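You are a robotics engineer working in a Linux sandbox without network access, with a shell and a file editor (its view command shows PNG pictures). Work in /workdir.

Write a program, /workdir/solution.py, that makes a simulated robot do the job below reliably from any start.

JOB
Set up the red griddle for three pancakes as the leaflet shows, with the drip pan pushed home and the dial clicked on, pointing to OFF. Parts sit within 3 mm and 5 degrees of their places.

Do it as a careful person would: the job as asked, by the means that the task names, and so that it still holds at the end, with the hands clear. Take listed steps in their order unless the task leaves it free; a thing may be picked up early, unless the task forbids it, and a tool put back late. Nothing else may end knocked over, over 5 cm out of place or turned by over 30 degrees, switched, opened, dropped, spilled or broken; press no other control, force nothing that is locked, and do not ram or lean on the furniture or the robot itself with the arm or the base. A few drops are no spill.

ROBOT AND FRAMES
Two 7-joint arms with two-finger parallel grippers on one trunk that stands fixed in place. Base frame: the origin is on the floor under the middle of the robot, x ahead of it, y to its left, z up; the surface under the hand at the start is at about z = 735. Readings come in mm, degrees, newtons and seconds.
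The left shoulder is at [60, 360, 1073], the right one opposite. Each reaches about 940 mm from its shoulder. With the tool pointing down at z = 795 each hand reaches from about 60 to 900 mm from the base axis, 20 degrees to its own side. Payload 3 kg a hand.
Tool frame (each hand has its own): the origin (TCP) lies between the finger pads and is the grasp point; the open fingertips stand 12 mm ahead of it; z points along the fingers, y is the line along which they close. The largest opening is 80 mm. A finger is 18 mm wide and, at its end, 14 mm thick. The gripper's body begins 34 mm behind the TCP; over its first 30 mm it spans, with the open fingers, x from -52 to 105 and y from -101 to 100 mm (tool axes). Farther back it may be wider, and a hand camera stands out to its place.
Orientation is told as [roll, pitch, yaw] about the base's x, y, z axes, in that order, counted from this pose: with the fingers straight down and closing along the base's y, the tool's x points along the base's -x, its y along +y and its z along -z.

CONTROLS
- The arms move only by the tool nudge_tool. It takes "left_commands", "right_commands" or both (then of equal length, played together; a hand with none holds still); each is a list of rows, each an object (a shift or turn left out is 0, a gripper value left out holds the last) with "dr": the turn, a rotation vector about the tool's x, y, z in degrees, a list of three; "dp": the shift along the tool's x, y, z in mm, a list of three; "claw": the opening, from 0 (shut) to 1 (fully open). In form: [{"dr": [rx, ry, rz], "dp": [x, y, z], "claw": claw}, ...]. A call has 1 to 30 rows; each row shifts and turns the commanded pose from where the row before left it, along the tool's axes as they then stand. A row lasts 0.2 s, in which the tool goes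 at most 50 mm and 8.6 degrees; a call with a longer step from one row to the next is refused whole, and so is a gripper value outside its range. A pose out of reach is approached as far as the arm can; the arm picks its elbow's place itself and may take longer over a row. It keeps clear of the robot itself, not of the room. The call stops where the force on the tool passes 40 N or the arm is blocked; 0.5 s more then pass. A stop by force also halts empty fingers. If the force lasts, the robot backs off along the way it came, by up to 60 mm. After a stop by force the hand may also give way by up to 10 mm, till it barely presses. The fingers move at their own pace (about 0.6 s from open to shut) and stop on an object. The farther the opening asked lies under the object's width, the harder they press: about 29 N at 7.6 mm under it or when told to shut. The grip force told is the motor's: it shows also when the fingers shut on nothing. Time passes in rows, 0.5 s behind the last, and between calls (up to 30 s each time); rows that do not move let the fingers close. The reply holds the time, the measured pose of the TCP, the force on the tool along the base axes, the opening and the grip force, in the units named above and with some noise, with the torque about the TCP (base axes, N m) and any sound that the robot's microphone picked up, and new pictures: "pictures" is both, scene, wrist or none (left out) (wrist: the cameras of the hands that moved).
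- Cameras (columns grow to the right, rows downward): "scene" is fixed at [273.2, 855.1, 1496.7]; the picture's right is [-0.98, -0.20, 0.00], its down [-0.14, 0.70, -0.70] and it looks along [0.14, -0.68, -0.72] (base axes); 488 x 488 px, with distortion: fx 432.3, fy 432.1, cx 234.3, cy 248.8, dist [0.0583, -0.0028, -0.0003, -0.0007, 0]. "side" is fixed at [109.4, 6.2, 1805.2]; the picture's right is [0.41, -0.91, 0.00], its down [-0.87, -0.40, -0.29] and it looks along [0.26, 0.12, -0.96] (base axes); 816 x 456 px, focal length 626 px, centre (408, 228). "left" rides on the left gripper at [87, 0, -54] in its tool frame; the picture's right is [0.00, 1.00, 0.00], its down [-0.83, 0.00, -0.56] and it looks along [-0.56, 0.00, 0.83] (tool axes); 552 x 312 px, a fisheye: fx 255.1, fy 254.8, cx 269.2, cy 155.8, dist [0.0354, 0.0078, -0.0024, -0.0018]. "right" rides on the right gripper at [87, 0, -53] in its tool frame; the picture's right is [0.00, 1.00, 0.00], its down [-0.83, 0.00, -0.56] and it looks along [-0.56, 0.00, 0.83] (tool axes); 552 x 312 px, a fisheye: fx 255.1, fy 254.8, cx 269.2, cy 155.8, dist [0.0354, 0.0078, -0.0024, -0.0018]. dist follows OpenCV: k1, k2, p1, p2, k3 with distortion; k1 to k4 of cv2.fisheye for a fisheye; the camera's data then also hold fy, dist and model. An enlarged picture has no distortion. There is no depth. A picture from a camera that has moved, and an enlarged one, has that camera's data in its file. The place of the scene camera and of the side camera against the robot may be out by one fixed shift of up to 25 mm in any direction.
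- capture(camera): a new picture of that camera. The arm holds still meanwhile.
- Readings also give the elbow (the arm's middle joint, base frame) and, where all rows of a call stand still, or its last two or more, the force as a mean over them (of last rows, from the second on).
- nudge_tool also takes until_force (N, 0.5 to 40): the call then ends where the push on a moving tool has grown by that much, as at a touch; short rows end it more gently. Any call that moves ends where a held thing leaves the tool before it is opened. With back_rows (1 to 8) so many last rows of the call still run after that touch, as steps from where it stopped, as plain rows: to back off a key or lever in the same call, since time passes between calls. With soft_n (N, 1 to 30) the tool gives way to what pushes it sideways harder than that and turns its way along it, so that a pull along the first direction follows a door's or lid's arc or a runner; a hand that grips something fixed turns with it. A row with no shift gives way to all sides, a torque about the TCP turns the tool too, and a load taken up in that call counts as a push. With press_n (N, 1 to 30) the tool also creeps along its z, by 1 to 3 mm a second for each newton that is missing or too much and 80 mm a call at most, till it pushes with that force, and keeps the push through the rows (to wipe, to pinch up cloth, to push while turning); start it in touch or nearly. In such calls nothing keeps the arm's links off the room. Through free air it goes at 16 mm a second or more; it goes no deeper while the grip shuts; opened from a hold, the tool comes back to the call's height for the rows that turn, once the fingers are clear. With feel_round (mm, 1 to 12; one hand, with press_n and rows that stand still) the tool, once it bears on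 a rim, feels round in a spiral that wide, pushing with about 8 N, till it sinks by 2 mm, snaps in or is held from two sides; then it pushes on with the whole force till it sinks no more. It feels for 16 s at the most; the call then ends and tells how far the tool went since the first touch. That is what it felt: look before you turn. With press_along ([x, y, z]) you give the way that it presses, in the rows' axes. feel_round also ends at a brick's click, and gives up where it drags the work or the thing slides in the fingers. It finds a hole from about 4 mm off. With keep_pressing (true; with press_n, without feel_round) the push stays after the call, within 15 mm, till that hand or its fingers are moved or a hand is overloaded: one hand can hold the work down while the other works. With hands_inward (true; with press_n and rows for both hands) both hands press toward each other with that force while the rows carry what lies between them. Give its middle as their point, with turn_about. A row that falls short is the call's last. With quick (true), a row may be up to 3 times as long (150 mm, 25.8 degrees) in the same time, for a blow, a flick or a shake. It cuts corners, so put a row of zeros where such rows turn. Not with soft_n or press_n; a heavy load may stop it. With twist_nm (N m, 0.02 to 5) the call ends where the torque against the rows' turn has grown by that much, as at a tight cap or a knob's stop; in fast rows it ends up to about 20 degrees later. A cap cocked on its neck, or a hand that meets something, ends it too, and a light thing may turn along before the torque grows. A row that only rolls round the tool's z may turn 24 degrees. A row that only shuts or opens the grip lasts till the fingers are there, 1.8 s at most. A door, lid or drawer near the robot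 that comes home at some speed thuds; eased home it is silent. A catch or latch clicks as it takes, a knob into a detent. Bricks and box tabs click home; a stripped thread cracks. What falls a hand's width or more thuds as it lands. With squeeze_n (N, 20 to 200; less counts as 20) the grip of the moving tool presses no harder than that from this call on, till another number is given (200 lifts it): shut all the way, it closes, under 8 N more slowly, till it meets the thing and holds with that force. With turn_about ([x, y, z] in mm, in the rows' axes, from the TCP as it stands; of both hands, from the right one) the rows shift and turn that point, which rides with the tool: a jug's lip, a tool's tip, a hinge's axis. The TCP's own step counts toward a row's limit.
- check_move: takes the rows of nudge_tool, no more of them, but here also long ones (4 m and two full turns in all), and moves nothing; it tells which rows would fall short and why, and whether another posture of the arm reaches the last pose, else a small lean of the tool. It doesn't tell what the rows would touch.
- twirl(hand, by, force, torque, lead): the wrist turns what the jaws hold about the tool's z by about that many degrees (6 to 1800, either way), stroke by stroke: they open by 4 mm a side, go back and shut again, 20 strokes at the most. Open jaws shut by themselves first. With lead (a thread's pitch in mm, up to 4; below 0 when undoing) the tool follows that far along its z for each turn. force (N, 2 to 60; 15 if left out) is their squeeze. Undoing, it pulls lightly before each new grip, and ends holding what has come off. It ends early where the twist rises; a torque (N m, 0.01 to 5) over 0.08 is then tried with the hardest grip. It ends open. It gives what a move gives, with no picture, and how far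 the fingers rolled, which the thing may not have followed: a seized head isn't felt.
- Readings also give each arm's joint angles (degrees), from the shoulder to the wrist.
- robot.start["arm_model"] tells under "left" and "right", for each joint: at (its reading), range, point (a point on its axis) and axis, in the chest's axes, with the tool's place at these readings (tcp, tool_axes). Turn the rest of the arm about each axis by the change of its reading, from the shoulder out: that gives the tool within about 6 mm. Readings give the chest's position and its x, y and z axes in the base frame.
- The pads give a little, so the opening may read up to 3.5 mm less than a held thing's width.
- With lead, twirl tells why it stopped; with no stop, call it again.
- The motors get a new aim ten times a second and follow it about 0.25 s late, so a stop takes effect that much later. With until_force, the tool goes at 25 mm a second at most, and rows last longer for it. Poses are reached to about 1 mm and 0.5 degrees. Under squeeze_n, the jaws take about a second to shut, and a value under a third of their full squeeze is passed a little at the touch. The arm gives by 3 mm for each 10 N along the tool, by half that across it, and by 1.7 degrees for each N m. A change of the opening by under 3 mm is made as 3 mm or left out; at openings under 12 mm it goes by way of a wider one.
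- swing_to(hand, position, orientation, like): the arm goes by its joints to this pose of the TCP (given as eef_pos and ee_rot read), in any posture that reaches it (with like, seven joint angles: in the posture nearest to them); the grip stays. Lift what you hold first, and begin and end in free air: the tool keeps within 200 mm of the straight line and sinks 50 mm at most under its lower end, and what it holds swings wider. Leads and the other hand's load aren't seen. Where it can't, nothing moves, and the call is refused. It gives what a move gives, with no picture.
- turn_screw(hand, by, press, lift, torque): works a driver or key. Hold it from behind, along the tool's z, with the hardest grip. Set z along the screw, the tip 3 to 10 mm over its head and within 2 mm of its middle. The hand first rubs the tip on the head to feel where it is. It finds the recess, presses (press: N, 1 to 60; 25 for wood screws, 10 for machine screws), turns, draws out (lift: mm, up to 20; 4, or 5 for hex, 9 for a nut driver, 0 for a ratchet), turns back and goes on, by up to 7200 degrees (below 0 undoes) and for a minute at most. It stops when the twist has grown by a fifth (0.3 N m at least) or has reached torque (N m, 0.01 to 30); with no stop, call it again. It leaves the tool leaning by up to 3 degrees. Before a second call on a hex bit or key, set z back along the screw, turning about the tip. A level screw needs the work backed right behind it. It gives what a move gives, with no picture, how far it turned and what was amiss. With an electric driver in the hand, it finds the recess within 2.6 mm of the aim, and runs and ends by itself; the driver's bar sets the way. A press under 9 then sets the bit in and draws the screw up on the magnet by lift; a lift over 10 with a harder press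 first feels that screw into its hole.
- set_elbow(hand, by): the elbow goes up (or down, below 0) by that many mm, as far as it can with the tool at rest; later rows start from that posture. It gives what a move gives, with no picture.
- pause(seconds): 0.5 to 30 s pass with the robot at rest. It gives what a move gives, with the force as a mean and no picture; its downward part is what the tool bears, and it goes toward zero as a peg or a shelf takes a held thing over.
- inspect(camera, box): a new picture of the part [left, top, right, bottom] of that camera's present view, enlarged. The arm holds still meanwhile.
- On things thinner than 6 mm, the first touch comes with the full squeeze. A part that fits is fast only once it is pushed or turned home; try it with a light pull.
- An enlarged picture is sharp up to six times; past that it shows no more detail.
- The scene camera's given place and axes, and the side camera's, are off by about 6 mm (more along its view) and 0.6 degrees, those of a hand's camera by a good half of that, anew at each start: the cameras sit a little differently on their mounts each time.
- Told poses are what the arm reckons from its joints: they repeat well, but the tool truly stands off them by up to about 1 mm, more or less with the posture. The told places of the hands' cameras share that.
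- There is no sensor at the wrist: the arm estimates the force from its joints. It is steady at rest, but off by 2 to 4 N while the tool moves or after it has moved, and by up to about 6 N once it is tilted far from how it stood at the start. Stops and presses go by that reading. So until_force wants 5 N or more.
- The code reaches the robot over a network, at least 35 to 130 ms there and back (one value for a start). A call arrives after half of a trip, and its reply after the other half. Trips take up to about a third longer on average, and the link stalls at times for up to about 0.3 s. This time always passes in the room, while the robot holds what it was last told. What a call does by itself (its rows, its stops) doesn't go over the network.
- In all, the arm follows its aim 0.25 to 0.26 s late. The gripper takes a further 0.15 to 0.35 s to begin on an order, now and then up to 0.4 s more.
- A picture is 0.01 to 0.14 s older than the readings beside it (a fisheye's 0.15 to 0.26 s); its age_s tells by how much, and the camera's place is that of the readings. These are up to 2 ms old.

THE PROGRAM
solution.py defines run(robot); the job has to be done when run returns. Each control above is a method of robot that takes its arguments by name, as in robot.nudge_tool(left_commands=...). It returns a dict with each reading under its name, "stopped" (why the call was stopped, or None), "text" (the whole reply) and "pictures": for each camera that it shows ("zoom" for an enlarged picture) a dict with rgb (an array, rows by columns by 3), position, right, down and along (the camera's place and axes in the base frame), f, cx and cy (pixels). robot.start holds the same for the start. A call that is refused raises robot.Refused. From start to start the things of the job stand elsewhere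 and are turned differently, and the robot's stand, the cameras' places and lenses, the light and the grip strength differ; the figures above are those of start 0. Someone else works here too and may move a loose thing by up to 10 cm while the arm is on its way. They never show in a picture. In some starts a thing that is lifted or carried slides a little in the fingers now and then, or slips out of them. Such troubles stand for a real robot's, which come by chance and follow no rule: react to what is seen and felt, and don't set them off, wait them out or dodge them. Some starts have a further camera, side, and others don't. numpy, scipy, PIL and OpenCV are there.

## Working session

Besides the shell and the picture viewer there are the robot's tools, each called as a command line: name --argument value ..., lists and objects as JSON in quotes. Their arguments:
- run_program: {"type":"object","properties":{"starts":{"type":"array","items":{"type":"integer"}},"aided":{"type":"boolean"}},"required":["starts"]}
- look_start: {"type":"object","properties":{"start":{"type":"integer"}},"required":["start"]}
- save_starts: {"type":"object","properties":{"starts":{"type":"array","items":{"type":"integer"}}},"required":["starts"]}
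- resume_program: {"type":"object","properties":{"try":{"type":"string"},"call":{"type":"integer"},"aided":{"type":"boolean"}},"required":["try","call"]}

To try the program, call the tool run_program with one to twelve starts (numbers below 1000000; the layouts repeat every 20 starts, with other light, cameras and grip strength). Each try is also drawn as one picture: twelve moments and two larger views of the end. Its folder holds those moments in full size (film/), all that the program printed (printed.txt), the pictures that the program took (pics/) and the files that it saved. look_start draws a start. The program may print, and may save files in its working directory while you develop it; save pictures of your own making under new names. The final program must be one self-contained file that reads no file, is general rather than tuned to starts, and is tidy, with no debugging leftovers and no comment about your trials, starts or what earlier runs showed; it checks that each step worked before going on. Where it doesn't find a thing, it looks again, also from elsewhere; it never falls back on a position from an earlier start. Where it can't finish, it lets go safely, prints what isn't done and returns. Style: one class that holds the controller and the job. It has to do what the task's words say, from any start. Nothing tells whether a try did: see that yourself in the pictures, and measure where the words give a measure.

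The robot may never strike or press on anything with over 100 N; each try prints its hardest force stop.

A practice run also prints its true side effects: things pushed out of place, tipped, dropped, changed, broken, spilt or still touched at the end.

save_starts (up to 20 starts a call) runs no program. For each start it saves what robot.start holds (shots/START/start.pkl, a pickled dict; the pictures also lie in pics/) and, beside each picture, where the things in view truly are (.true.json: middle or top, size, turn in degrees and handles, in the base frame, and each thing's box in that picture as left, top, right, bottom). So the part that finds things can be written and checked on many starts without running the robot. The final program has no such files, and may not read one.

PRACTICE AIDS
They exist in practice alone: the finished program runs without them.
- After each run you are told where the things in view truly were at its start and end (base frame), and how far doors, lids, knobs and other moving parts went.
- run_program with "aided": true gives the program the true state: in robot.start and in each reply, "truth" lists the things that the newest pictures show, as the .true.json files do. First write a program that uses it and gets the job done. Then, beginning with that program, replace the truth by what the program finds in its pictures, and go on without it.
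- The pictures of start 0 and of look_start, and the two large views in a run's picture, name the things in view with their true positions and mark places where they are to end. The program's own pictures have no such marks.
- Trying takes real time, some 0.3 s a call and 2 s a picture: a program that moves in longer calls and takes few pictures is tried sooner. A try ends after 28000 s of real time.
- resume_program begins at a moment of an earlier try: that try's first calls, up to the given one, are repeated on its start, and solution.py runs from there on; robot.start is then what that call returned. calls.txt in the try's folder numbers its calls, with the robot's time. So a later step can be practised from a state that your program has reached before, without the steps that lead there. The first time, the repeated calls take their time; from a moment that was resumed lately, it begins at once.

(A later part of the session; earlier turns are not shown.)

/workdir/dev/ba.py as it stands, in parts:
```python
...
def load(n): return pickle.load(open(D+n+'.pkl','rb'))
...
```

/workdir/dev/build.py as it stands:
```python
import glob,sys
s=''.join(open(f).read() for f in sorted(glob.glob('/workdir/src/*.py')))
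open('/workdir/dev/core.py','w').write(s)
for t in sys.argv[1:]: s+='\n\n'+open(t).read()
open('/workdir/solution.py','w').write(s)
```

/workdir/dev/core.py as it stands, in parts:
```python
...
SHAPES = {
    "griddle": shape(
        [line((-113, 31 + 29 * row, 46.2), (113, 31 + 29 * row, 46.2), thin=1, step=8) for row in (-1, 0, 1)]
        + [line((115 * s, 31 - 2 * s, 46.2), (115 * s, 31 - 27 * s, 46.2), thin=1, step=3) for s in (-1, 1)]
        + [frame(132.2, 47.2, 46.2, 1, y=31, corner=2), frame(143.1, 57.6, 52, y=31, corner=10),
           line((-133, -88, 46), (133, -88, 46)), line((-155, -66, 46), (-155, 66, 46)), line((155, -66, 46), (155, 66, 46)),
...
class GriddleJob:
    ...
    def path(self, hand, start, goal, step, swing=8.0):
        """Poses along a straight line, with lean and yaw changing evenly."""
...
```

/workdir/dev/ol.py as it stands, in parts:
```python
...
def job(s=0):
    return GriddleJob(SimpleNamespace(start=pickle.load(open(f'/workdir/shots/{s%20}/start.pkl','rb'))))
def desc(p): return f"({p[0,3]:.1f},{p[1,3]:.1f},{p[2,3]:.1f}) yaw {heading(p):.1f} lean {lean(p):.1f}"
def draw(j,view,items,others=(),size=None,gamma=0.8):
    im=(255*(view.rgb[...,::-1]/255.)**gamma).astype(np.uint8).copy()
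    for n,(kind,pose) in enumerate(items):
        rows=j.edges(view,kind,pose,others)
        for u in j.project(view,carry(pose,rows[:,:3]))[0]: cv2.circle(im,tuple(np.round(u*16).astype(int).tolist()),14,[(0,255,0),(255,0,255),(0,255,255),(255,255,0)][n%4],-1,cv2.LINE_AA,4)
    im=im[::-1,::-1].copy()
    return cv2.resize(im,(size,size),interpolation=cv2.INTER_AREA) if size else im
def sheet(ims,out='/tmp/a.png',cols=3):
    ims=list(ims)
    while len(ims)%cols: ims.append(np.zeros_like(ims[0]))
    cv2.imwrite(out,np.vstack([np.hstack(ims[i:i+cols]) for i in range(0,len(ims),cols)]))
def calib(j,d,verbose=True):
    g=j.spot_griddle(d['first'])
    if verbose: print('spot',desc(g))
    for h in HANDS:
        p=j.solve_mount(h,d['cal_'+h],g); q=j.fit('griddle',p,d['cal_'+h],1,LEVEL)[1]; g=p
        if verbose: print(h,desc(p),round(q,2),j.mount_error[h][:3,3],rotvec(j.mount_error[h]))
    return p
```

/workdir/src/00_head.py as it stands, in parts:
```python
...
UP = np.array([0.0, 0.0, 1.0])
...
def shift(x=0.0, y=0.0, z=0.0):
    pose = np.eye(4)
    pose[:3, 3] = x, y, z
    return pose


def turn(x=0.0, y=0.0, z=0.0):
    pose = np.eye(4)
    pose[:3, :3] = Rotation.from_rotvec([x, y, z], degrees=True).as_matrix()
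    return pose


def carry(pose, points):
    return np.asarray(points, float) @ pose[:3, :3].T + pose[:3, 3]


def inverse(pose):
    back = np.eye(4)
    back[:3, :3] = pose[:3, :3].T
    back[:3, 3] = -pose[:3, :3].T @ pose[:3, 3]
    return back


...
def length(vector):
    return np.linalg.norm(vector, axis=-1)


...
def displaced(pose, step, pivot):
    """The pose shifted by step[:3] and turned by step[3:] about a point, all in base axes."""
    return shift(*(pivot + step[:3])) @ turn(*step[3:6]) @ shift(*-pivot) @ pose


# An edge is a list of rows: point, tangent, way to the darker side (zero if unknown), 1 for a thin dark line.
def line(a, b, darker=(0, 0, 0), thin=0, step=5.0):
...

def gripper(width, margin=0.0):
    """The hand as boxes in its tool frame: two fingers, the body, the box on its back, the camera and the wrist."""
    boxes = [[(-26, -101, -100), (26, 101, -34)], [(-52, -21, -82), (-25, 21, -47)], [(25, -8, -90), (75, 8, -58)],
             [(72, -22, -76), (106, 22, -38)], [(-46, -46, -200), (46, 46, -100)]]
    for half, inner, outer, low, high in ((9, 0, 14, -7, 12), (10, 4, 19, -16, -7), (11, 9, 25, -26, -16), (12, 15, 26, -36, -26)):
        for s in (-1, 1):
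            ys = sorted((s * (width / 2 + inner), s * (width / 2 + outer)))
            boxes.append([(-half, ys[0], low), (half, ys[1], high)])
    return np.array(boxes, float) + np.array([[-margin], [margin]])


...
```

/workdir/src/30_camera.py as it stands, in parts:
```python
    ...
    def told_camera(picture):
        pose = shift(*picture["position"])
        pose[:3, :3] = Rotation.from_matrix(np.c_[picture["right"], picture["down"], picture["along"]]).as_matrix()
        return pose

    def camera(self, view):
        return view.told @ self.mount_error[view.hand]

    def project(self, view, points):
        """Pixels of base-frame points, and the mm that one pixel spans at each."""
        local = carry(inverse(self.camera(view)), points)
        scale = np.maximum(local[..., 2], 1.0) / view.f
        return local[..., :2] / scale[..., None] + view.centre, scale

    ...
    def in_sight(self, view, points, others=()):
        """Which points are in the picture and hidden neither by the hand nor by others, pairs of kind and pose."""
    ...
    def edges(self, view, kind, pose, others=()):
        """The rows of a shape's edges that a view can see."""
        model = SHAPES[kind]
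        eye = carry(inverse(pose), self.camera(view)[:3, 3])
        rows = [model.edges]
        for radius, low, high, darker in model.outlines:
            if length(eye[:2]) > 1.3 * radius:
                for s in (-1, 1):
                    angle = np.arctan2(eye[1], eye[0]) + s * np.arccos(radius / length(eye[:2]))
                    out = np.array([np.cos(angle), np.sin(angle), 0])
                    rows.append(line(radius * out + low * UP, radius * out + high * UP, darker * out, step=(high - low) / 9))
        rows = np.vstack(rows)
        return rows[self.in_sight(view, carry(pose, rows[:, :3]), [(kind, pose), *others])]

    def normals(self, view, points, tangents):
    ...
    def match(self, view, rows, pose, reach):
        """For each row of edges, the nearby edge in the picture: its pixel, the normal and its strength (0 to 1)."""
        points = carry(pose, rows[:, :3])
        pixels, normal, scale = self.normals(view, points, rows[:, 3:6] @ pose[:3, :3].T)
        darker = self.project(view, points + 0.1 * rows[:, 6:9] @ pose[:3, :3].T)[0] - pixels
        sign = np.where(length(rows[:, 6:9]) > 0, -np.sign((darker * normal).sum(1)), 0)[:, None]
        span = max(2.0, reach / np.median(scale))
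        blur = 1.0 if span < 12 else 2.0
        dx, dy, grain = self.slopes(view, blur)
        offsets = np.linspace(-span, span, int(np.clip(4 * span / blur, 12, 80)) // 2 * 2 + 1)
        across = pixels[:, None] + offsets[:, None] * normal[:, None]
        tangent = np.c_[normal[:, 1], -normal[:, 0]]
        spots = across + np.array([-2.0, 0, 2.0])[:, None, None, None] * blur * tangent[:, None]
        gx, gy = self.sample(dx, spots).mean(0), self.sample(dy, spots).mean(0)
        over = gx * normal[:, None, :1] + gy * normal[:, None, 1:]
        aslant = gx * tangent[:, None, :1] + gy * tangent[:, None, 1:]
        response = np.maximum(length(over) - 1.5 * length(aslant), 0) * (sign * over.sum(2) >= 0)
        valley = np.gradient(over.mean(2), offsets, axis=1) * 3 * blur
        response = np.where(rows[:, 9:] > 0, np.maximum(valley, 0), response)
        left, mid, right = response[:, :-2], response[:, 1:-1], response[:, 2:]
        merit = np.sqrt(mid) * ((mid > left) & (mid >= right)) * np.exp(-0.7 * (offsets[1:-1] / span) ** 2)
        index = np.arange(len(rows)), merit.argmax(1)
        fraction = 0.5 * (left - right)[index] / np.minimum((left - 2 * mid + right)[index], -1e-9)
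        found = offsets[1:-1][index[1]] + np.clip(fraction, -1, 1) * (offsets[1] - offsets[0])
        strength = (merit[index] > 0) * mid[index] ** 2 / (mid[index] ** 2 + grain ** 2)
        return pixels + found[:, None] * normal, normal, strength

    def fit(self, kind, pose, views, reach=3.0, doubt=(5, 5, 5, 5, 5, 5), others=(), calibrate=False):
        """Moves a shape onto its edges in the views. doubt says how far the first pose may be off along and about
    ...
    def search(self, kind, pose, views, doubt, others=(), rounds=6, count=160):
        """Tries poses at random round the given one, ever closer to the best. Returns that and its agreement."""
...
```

View /tmp/a.png

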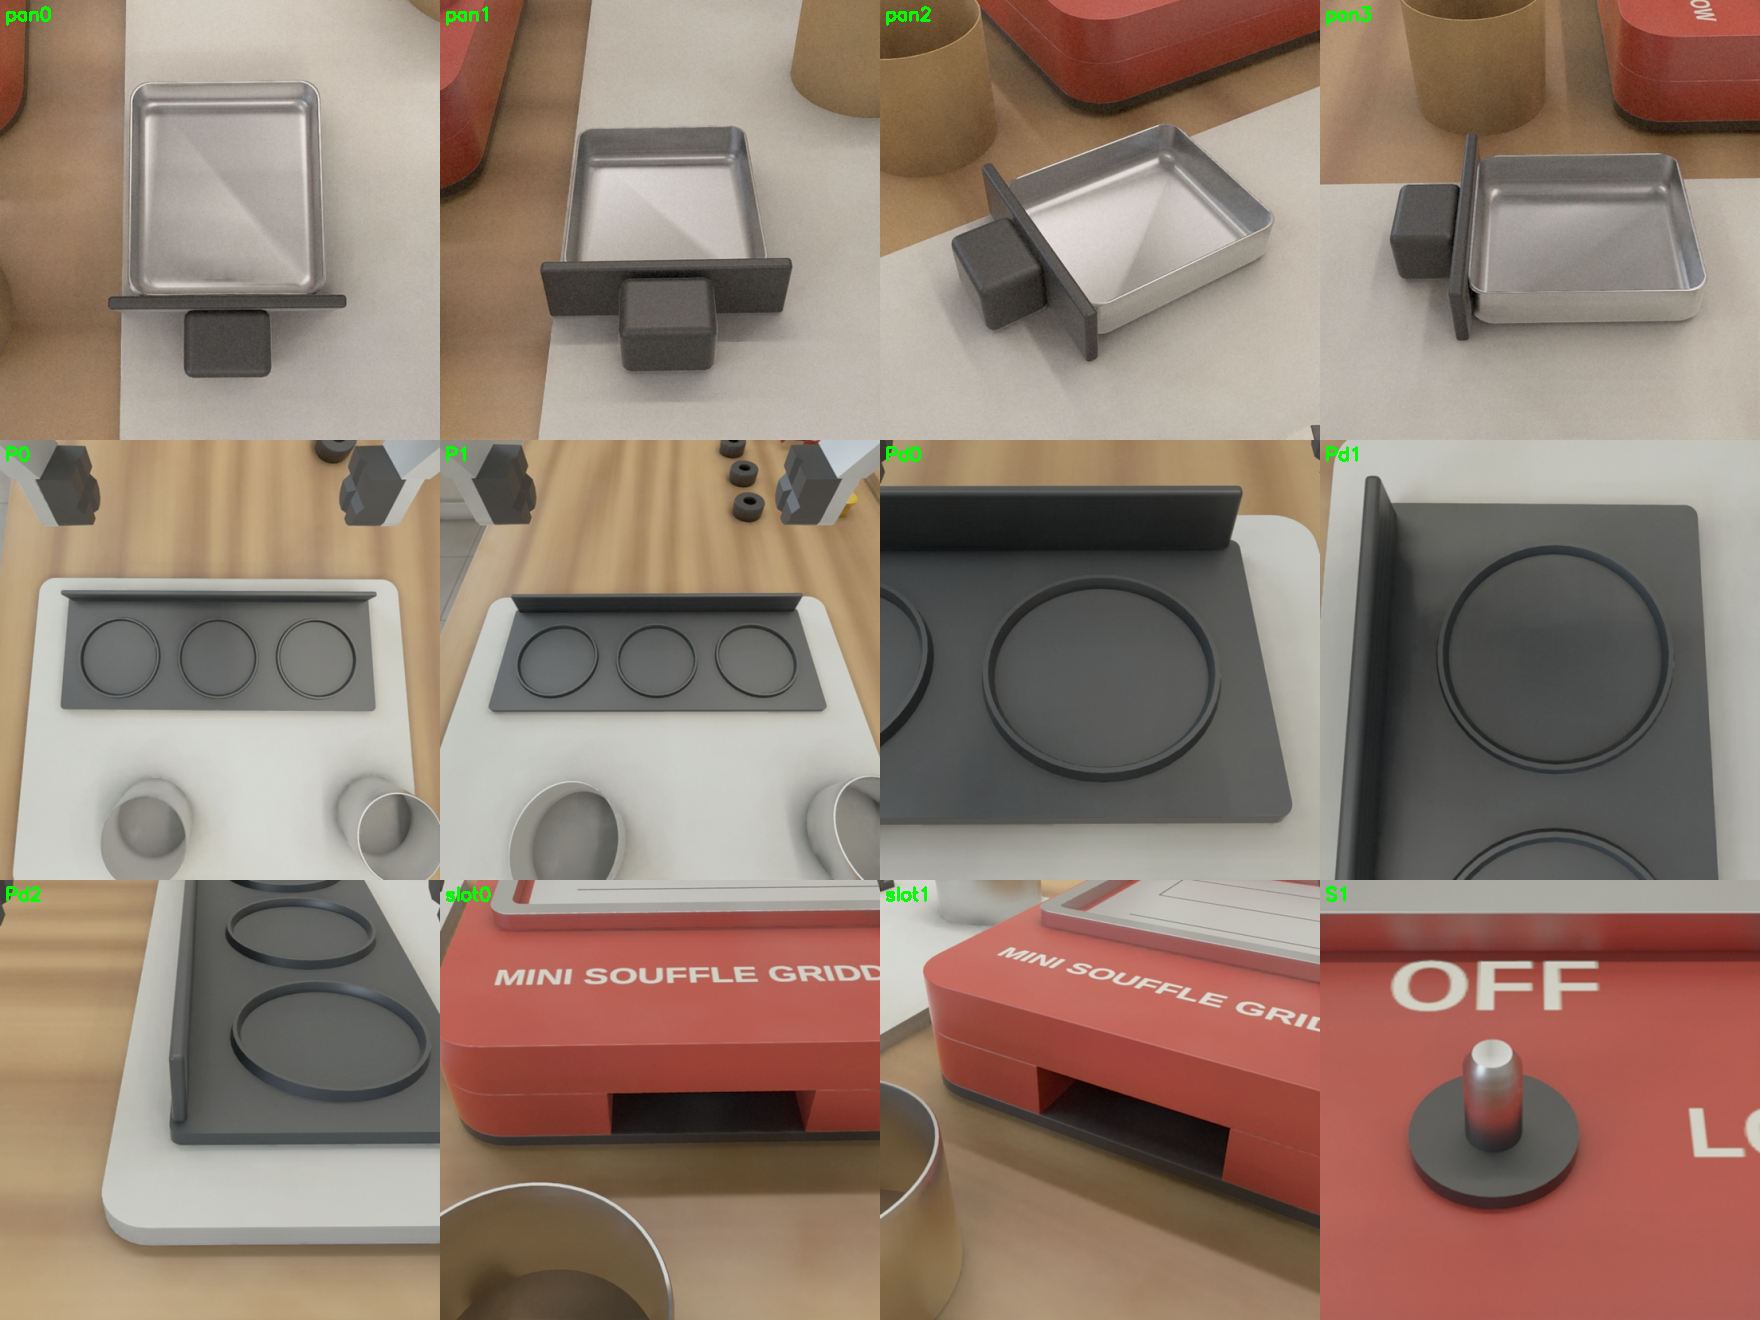

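```bash
cd /workdir; python3 - <<'E'
import re
s=open('src/00_head.py').read()
old=s[s.index('# An edge is a list of rows'):s.index('def gripper(')]
new='''# An edge is a list of rows: point, tangent, way to the darker side (zero if unknown), 1 for a thin dark line,
# and the side from which it has to be seen (zero for any).
def line(a, b, darker=(0, 0, 0), thin=0, facing=(0, 0, 0), step=5.0):
    a, b = np.array(a, float), np.array(b, float)
    count = max(3, int(length(b - a) / step))
    points = a + (np.arange(count)[:, None] + 0.5) / count * (b - a)
    return np.c_[points, np.tile([*(b - a) / length(b - a), *darker, thin, *facing], (count, 1))]


def circle(radius, z, darker=0, facing=0, x=0.0, y=0.0, count=48):
    """darker and facing are -1 for the inside and 1 for the outside."""
    angle = (np.arange(count) + 0.5) * 2 * np.pi / count
    out = np.c_[np.cos(angle), np.sin(angle), np.zeros(count)]
    return np.c_[out * radius + [x, y, z], np.cross(UP, out), out * darker, np.zeros(count), out * facing]


def frame(half_x, half_y, z, darker=0, facing=0, y=0.0, corner=5.0, step=5.0):
    """The four sides of a level rectangle, without its corners."""
    sides = []
    for out in np.array([(0, -1, 0), (0, 1, 0), (-1, 0, 0), (1, 0, 0)]):
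        middle = out * (half_x, half_y, 0) + (0, y, z)
        along = np.cross(UP, out) * (half_x - corner, half_y - corner, 0)
        sides.append(line(middle - along, middle + along, out * darker, facing=out * facing, step=step))
    return np.vstack(sides)


def dark_block(half_x, half_y, low, high, y=0.0, corner=2.0, step=4.0):
    """The outline that a dark block shows against anything lighter."""
    posts = [line((a * half_x, y + b * half_y, low + 1), (a * half_x, y + b * half_y, high - 1), darker, facing=facing, step=step)
             for a in (-1, 1) for b in (-1, 1) for darker, facing in (((-a, 0, 0), (-a, 0, 0)), ((0, -b, 0), (0, -b, 0)))]
    return np.vstack([frame(half_x, half_y, high, -1, -1, y, corner, step), frame(half_x, half_y, low, -1, 1, y, corner, step)]
                     + posts * (high - low > 10))


def shape(edges, boxes=(), tubes=(), outlines=(), **more):
    """boxes (low, high) and tubes (radius, low, high, closed) hide what is behind them; outlines are the
    (radius, low, high, darker) of round walls, whose edges in a picture depend on the view."""
    return SimpleNamespace(edges=np.vstack(edges), boxes=np.array(boxes, float).reshape(-1, 2, 3),
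                           tubes=list(tubes), outlines=list(outlines), **more)


'''
s=s.replace(old,new); open('src/00_head.py','w').write(s)
s=open('src/30_camera.py').read()
s=s.replace('''        rows = np.vstack(rows)
        return rows[self.in_sight''','''        rows = np.vstack(rows)
        rows = rows[((eye - rows[:, :3]) * rows[:, 10:]).sum(1) >= 0]
        return rows[self.in_sight''').replace('rows[:, 9:] > 0','rows[:, 9:10] > 0')
open('src/30_camera.py','w').write(s)
E
python3 dev/build.py
cat >> dev/ol.py <<'E'
def oldview(name):
    p=pickle.load(open(f'/workdir/runs/003_start0/{name}.pkl','rb')); t=shift(*p['tool'][0]); t[:3,:3]=p['tool'][1]
    return SimpleNamespace(hand=p['hand'],tool=t,width=80.,told=GriddleJob.told_camera(p),f=p['f'],centre=np.array([p['cx'],p['cy']]),rgb=p['rgb'],cache={})
def parfit(j,build,par,fixed,groups,reaches=(2,1.4,1,0.7,0.5),doubt=(5,5,5,5,5,5),cam=0.3,pw=2.0):
    """groups: list of (pose, views[, others]). Fits shape parameters, poses and small per-view camera shifts."""
    keys=[k for k in par if k not in fixed]; views=[(g,v) for g,G in enumerate(groups) for v in G[1]]
    x=np.r_[[par[k] for k in keys],np.zeros(6*len(groups)+3*len(views))]; x0=x.copy(); nk=len(keys)
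    def state(x):
        core.SHAPES['tmp']=build(SimpleNamespace(**dict(par,**dict(zip(keys,x)))))
        P=[displaced(G[0],x[nk+6*g:][:6],G[0][:3,3]) for g,G in enumerate(groups)]
        return [shift(*x[nk+6*len(groups)+3*i:][:3])@P[g] for i,(g,v) in enumerate(views)],P
    def allrows(v,p):
        m=core.SHAPES['tmp']; eye=carry(inverse(p),j.camera(v)[:3,3]); rows=[m.edges]
        for radius,low,high,darker in m.outlines:
            for s in(-1,1):
                a=np.arctan2(eye[1],eye[0])+s*np.arccos(min(1,radius/length(eye[:2]))); o=np.array([np.cos(a),np.sin(a),0])
                r=line(radius*o+low*UP,radius*o+high*UP,darker*o,step=(high-low)/9.5)
                if length(eye[:2])<1.3*radius: r[:,10:]=-eye
                rows.append(r)
        return np.vstack(rows),eye
    for reach in reaches:
        M=[]
        for (g,v),p in zip(views,state(x)[0]):
            rows,eye=allrows(v,p); ok=(((eye-rows[:,:3])*rows[:,10:]).sum(1)>=0)&j.in_sight(v,carry(p,rows[:,:3]),[('tmp',p),*(groups[g][2] if len(groups[g])>2 else ())])
            M.append((ok,*j.match(v,rows[ok],p,reach)))
        def res(x):
            o=[]
            for (g,v),p,(ok,goal,n,st) in zip(views,state(x)[0],M):
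                u,sc=j.project(v,carry(p,allrows(v,p)[0][ok,:3])); o.append(((u-goal)*n).sum(1)*sc*np.sqrt(st)/max(0.15,0.3*reach))
            e=x[nk:]
            return np.concatenate(o+[(x-x0)[:nk]/pw,(e[:6*len(groups)].reshape(-1,6)/doubt).ravel()*2,e[6*len(groups):]/cam*2])
        x=least_squares(res,x,loss='cauchy',max_nfev=8).x
    PV,P=state(x)
    print({k:round(float(v),2) for k,v in zip(keys,x)},[desc(p) for p in P])
    return [draw(j,v,[('tmp',p)],gamma=0.7) for (g,v),p in zip(views,PV)],PV
E
cat > /tmp/a.py <<'E'
import sys; sys.path.insert(0,'/workdir/dev')
from ol import *
j=job(0); d=pickle.load(open('runs/005_start0/survey.pkl','rb')); calib(j,d)
pickle.dump(j.mount_error,open('/tmp/me0.pkl','wb'))
ims=[]
def plate(p):
    e=[frame(135,50,5,-1,-1,step=8),frame(135,50,0,-1,1,step=8)]
    e+=[line((-125,p.wb,30),(125,p.wb,30),(0,-1,0),facing=(0,-1,0),step=8),line((-125,p.wf,p.wz),(125,p.wf,p.wz),step=8)]
    e+=[line((-125,p.wf,5),(125,p.wf,5),(0,1,0),facing=(0,-1,0),step=8)]
    e+=[line((s*p.wl,47,7),(s*p.wl,47,27),(-s,0,0)) for s in(-1,1)]
    for x in(-p.sx,0,p.sx): e+=[circle(p.ro,p.rz,1,1,x,p.sy,32),circle(p.ro,5,-1,1,x,p.sy,32),circle(p.ri,p.rz,-1,-1,x,p.sy,32),circle(p.rf,5,1,-1,x,p.sy,32)]
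    return shape(e,[[(-134.5,-49.5,0.3),(134.5,49.5,4.7)],[(-129,45.5,4),(129,48.5,29.5)]])
V=[oldview(n) for n in['P0','P1','P2','P3','Pd0','Pd1','Pd2']]
core.SHAPES['tmp']=plate(SimpleNamespace(wb=49,wf=45,wz=30,wl=130,sx=86,sy=-4.5,ro=35,rz=9,ri=33,rf=32)); core.SHAPES['tmp'].middle=5
p=shift(445,555,743)
p,_=j.search('tmp',p,V,(3,3,1,.1,.1,1)); p,sh=j.fit('tmp',p,V); print(desc(p),sh)
I,_=parfit(j,plate,dict(wb=49,wf=45,wz=30,wl=130,sx=86,sy=-4.5,ro=35,rz=9,ri=33,rf=32),[],[(p,V)])
sheet(I[:1]+I[4:6],'/tmp/a.png',3)
E
python3 /tmp/a.py
```

```text
spot (506.6,176.5,732.0) yaw -89.6 lean 0.0
left (505.5,177.3,734.6) yaw -89.5 lean 0.0 0.98 [ 0.19 -1.05 -3.21] [-0.04  0.11 -0.09]
right (505.9,176.5,735.5) yaw -89.6 lean 0.0 0.97 [ 0.06  2.04 -0.92] [-0.29  0.47  0.7 ]
(445.0,554.9,742.5) yaw 0.2 lean 0.4 0.9369941845584078
{'wb': 48.63, 'wf': 44.87, 'wz': 29.57, 'wl': 131.2, 'sx': 85.99, 'sy': -4.97, 'ro': 34.58, 'rz': 8.95, 'ri': 33.06, 'rf': 31.76} ['(445.0,555.3,742.3) yaw 0.0 lean 0.1']
```

View /tmp/a.png

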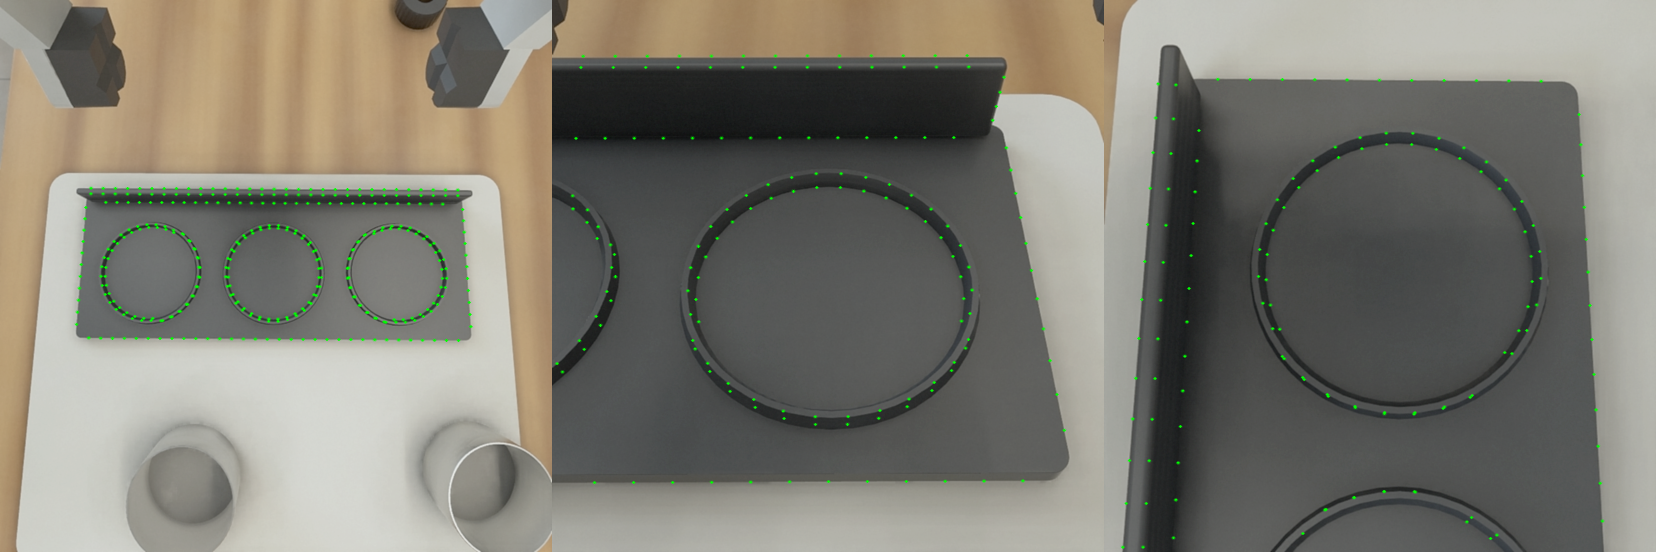

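```bash
cd /workdir; cat > /tmp/a.py <<'E'
import sys; sys.path.insert(0,'/workdir/dev')
from ol import *
j=job(0); j.mount_error=pickle.load(open('/tmp/me0.pkl','rb'))
out=[]
def go(build,par,names,p,mid,fixed=(),doubt=(5,5,5,1,1,5)):
    V=[oldview(n) for n in names]
    core.SHAPES['tmp']=build(SimpleNamespace(**par)); core.SHAPES['tmp'].middle=mid
    p,_=j.search('tmp',p,V,(2,2,1,.1,.1,1)); p,sh=j.fit('tmp',p,V,2,doubt); print(desc(p),round(sh,2))
    I,_=parfit(j,build,par,fixed,[(p,V)],reaches=(1.4,1,.7,.5,.4),doubt=doubt); return I
def ring(p): return shape([circle(p.ri,40,-1),circle(p.ro,40,0,-1),circle(p.ri,0,0,-1),circle(p.ro,0,0,1)],tubes=[(30.5,0.3,39.7,False)],outlines=[(p.ro,2,38,0)])
out+=go(ring,dict(ri=30,ro=31),['R0','R1'],shift(393,418,743),30)
def collar(p): return shape([circle(p.ri,52,-1),circle(p.ro,52,0,-1),circle(p.ri,0,0,-1),circle(p.ro,0,0,1)],tubes=[(28.2,0.3,51.7,False)],outlines=[(p.ro,2,50,0)])
out+=go(collar,dict(ri=27.9,ro=28.5),['C0','C1'],shift(486,-133,743),40)
def cover(p): return shape([circle(p.ro,0,-1,1),circle(p.rb,p.zb,0,1),circle(p.ri,0,1,-1),circle(p.rk,p.zk1,-1,-1,count=24),circle(p.rk,p.zk0,-1,1,count=24),circle(p.rt,90,0,count=24)],tubes=[(10.5,78.5,88,True)],outlines=[(p.rw,4,48,0),(p.rk,79,87,-1),(p.rs,71,75,-1)])
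out+=go(cover,dict(ro=39,rb=39,zb=3,ri=37.5,rk=11,zk1=88,zk0=78,rt=9,rw=39,rs=6),['K0','K1'],shift(607,-190,743),60)
def dial(p): return shape([circle(p.rs,0,0,1),circle(p.rs,p.zs),circle(p.rb0,p.zs,-1,1),circle(p.rb,p.zb),circle(p.rt,p.zt,0,1)]+[line((s*p.w,p.y0+.5,p.zm),(s*p.w,p.y1-.5,p.zm),(-s,0,0),step=1.3) for s in(-1,1)]+[line((-.8,p.y0,p.zm),(.8,p.y0,p.zm),(0,1,0)),line((-.8,p.y1,p.zm),(.8,p.y1,p.zm),(0,-1,0))],tubes=[(12.8,0,16.5,True),(15.6,0,2.2,True)],outlines=[(p.rb/2+p.rb0/2,4,16,0)])
out+=go(dial,dict(rs=16,zs=2.6,rb0=13.5,rb=13.3,zb=17,rt=12,zt=18,zm=18.3,w=1.3,y0=0,y1=12.5),['D0','D1','D2'],shift(388,-143,743)@turn(z=-29),12,fixed=['zm'])
def pan(p): return shape([line((s*p.tw,-18,p.tz),(s*p.tw,41,p.tz)) for s in(-1,1)]+[line((-25,p.ty,p.tz),(25,p.ty,p.tz))]
   +[line((s*p.bw,-18,0),(s*p.bw,40,0),facing=(s,0,0)) for s in(-1,1)]
   +[dark_block(p.fw,p.ft,p.f0,22,y=p.fy,corner=1),dark_block(p.hw,p.hl,p.h0,p.h1,y=p.hy)],boxes=[[(-34.5,-25.3,1),(34.5,-23,21.5)],[(-12.5,-45.5,2),(12.5,-25,17.5)],[(-29.3,-22,0.5),(29.3,45.3,13)]])
par=dict(tw=30,tz=15,ty=46,bw=29.5,fw=35,ft=1.7,f0=0,fy=-24,hw=13,hl=10,h0=1,h1=18,hy=-36)
core.dark_block=dark_block
import types
def dark_block(half_x, half_y, low, high, y=0.0, corner=2.0, step=4.0):
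    def L(a,b,d,f,n): r=line(a,b,d,facing=f,step=length(np.subtract(b,a))/(n+.5)); return r
    o=[]
    for z,f in((high,-1),(low,1)):
        for s in(-1,1):
            o+=[L((-half_x+corner,y+s*half_y,z),(half_x-corner,y+s*half_y,z),(0,-s,0),(0,s*f,0),10),L((s*half_x,y-half_y+corner,z),(s*half_x,y+half_y-corner,z),(-s,0,0),(s*f,0,0),5)]
    return np.vstack(o)
def pan(p): return shape([line((s*p.tw,-18,p.tz),(s*p.tw,41,p.tz),step=4.7) for s in(-1,1)]+[line((-25,p.ty,p.tz),(25,p.ty,p.tz),step=4.7)]
   +[line((s*p.bw,-18,0),(s*p.bw,40,0),facing=(s,0,0),step=4.7) for s in(-1,1)]
   +[dark_block(p.fw,p.ft,p.f0,22,y=p.fy,corner=1),dark_block(p.hw,p.hl,p.h0,p.h1,y=p.hy)],boxes=[[(-34.5,-25.3,1),(34.5,-23,21.5)],[(-12.5,-45.5,2),(12.5,-25,17.5)],[(-29.3,-22,0.5),(29.3,45.3,13)]])
out+=go(pan,par,['pan0','pan1','pan2','pan3'],shift(388,-47,743)@turn(z=-90),12,fixed=['ty'])
sheet([cv2.resize(i,(480,480),interpolation=cv2.INTER_AREA) for i in out[1:2]+out[4:]],'/tmp/a.png',4)
E
python3 /tmp/a.py
```

```text
(392.8,418.4,743.0) yaw -4.2 lean 0.2 0.91
{'ri': 29.88, 'ro': 30.89} ['(392.8,418.4,743.1) yaw -6.7 lean 0.1']
(486.1,-133.6,743.1) yaw -0.0 lean 0.1 0.88
{'ri': 28.31, 'ro': 28.42} ['(485.9,-133.6,742.8) yaw -0.0 lean 0.5']
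(607.9,-190.1,743.5) yaw 0.0 lean 0.6 0.71
{'ro': 36.82, 'rb': 39.67, 'zb': 3.82, 'ri': 37.59, 'rk': 10.88, 'zk1': 88.46, 'zk0': 77.55, 'rt': 8.86, 'rw': 38.95, 'rs': 6.56} ['(607.1,-190.2,744.2) yaw 0.0 lean 0.8']
(387.9,-143.4,743.8) yaw -29.7 lean 0.2 0.76
{'rs': 15.88, 'zs': 2.65, 'rb0': 13.19, 'rb': 13.09, 'zb': 16.91, 'rt': 11.85, 'zt': 18.33, 'w': 1.33, 'y0': -0.01, 'y1': 12.39} ['(387.1,-143.4,745.7) yaw -29.7 lean 0.3']
(387.9,-47.2,743.6) yaw -89.4 lean 1.0 0.79
{'tw': 29.16, 'tz': 16.22, 'bw': 29.34, 'fw': 34.86, 'ft': 1.49, 'f0': 1.17, 'fy': -22.71, 'hw': 12.67, 'hl': 9.76, 'h0': 2.67, 'h1': 19.08, 'hy': -35.1} ['(387.3,-47.5,743.2) yaw -90.1 lean 0.1']
```

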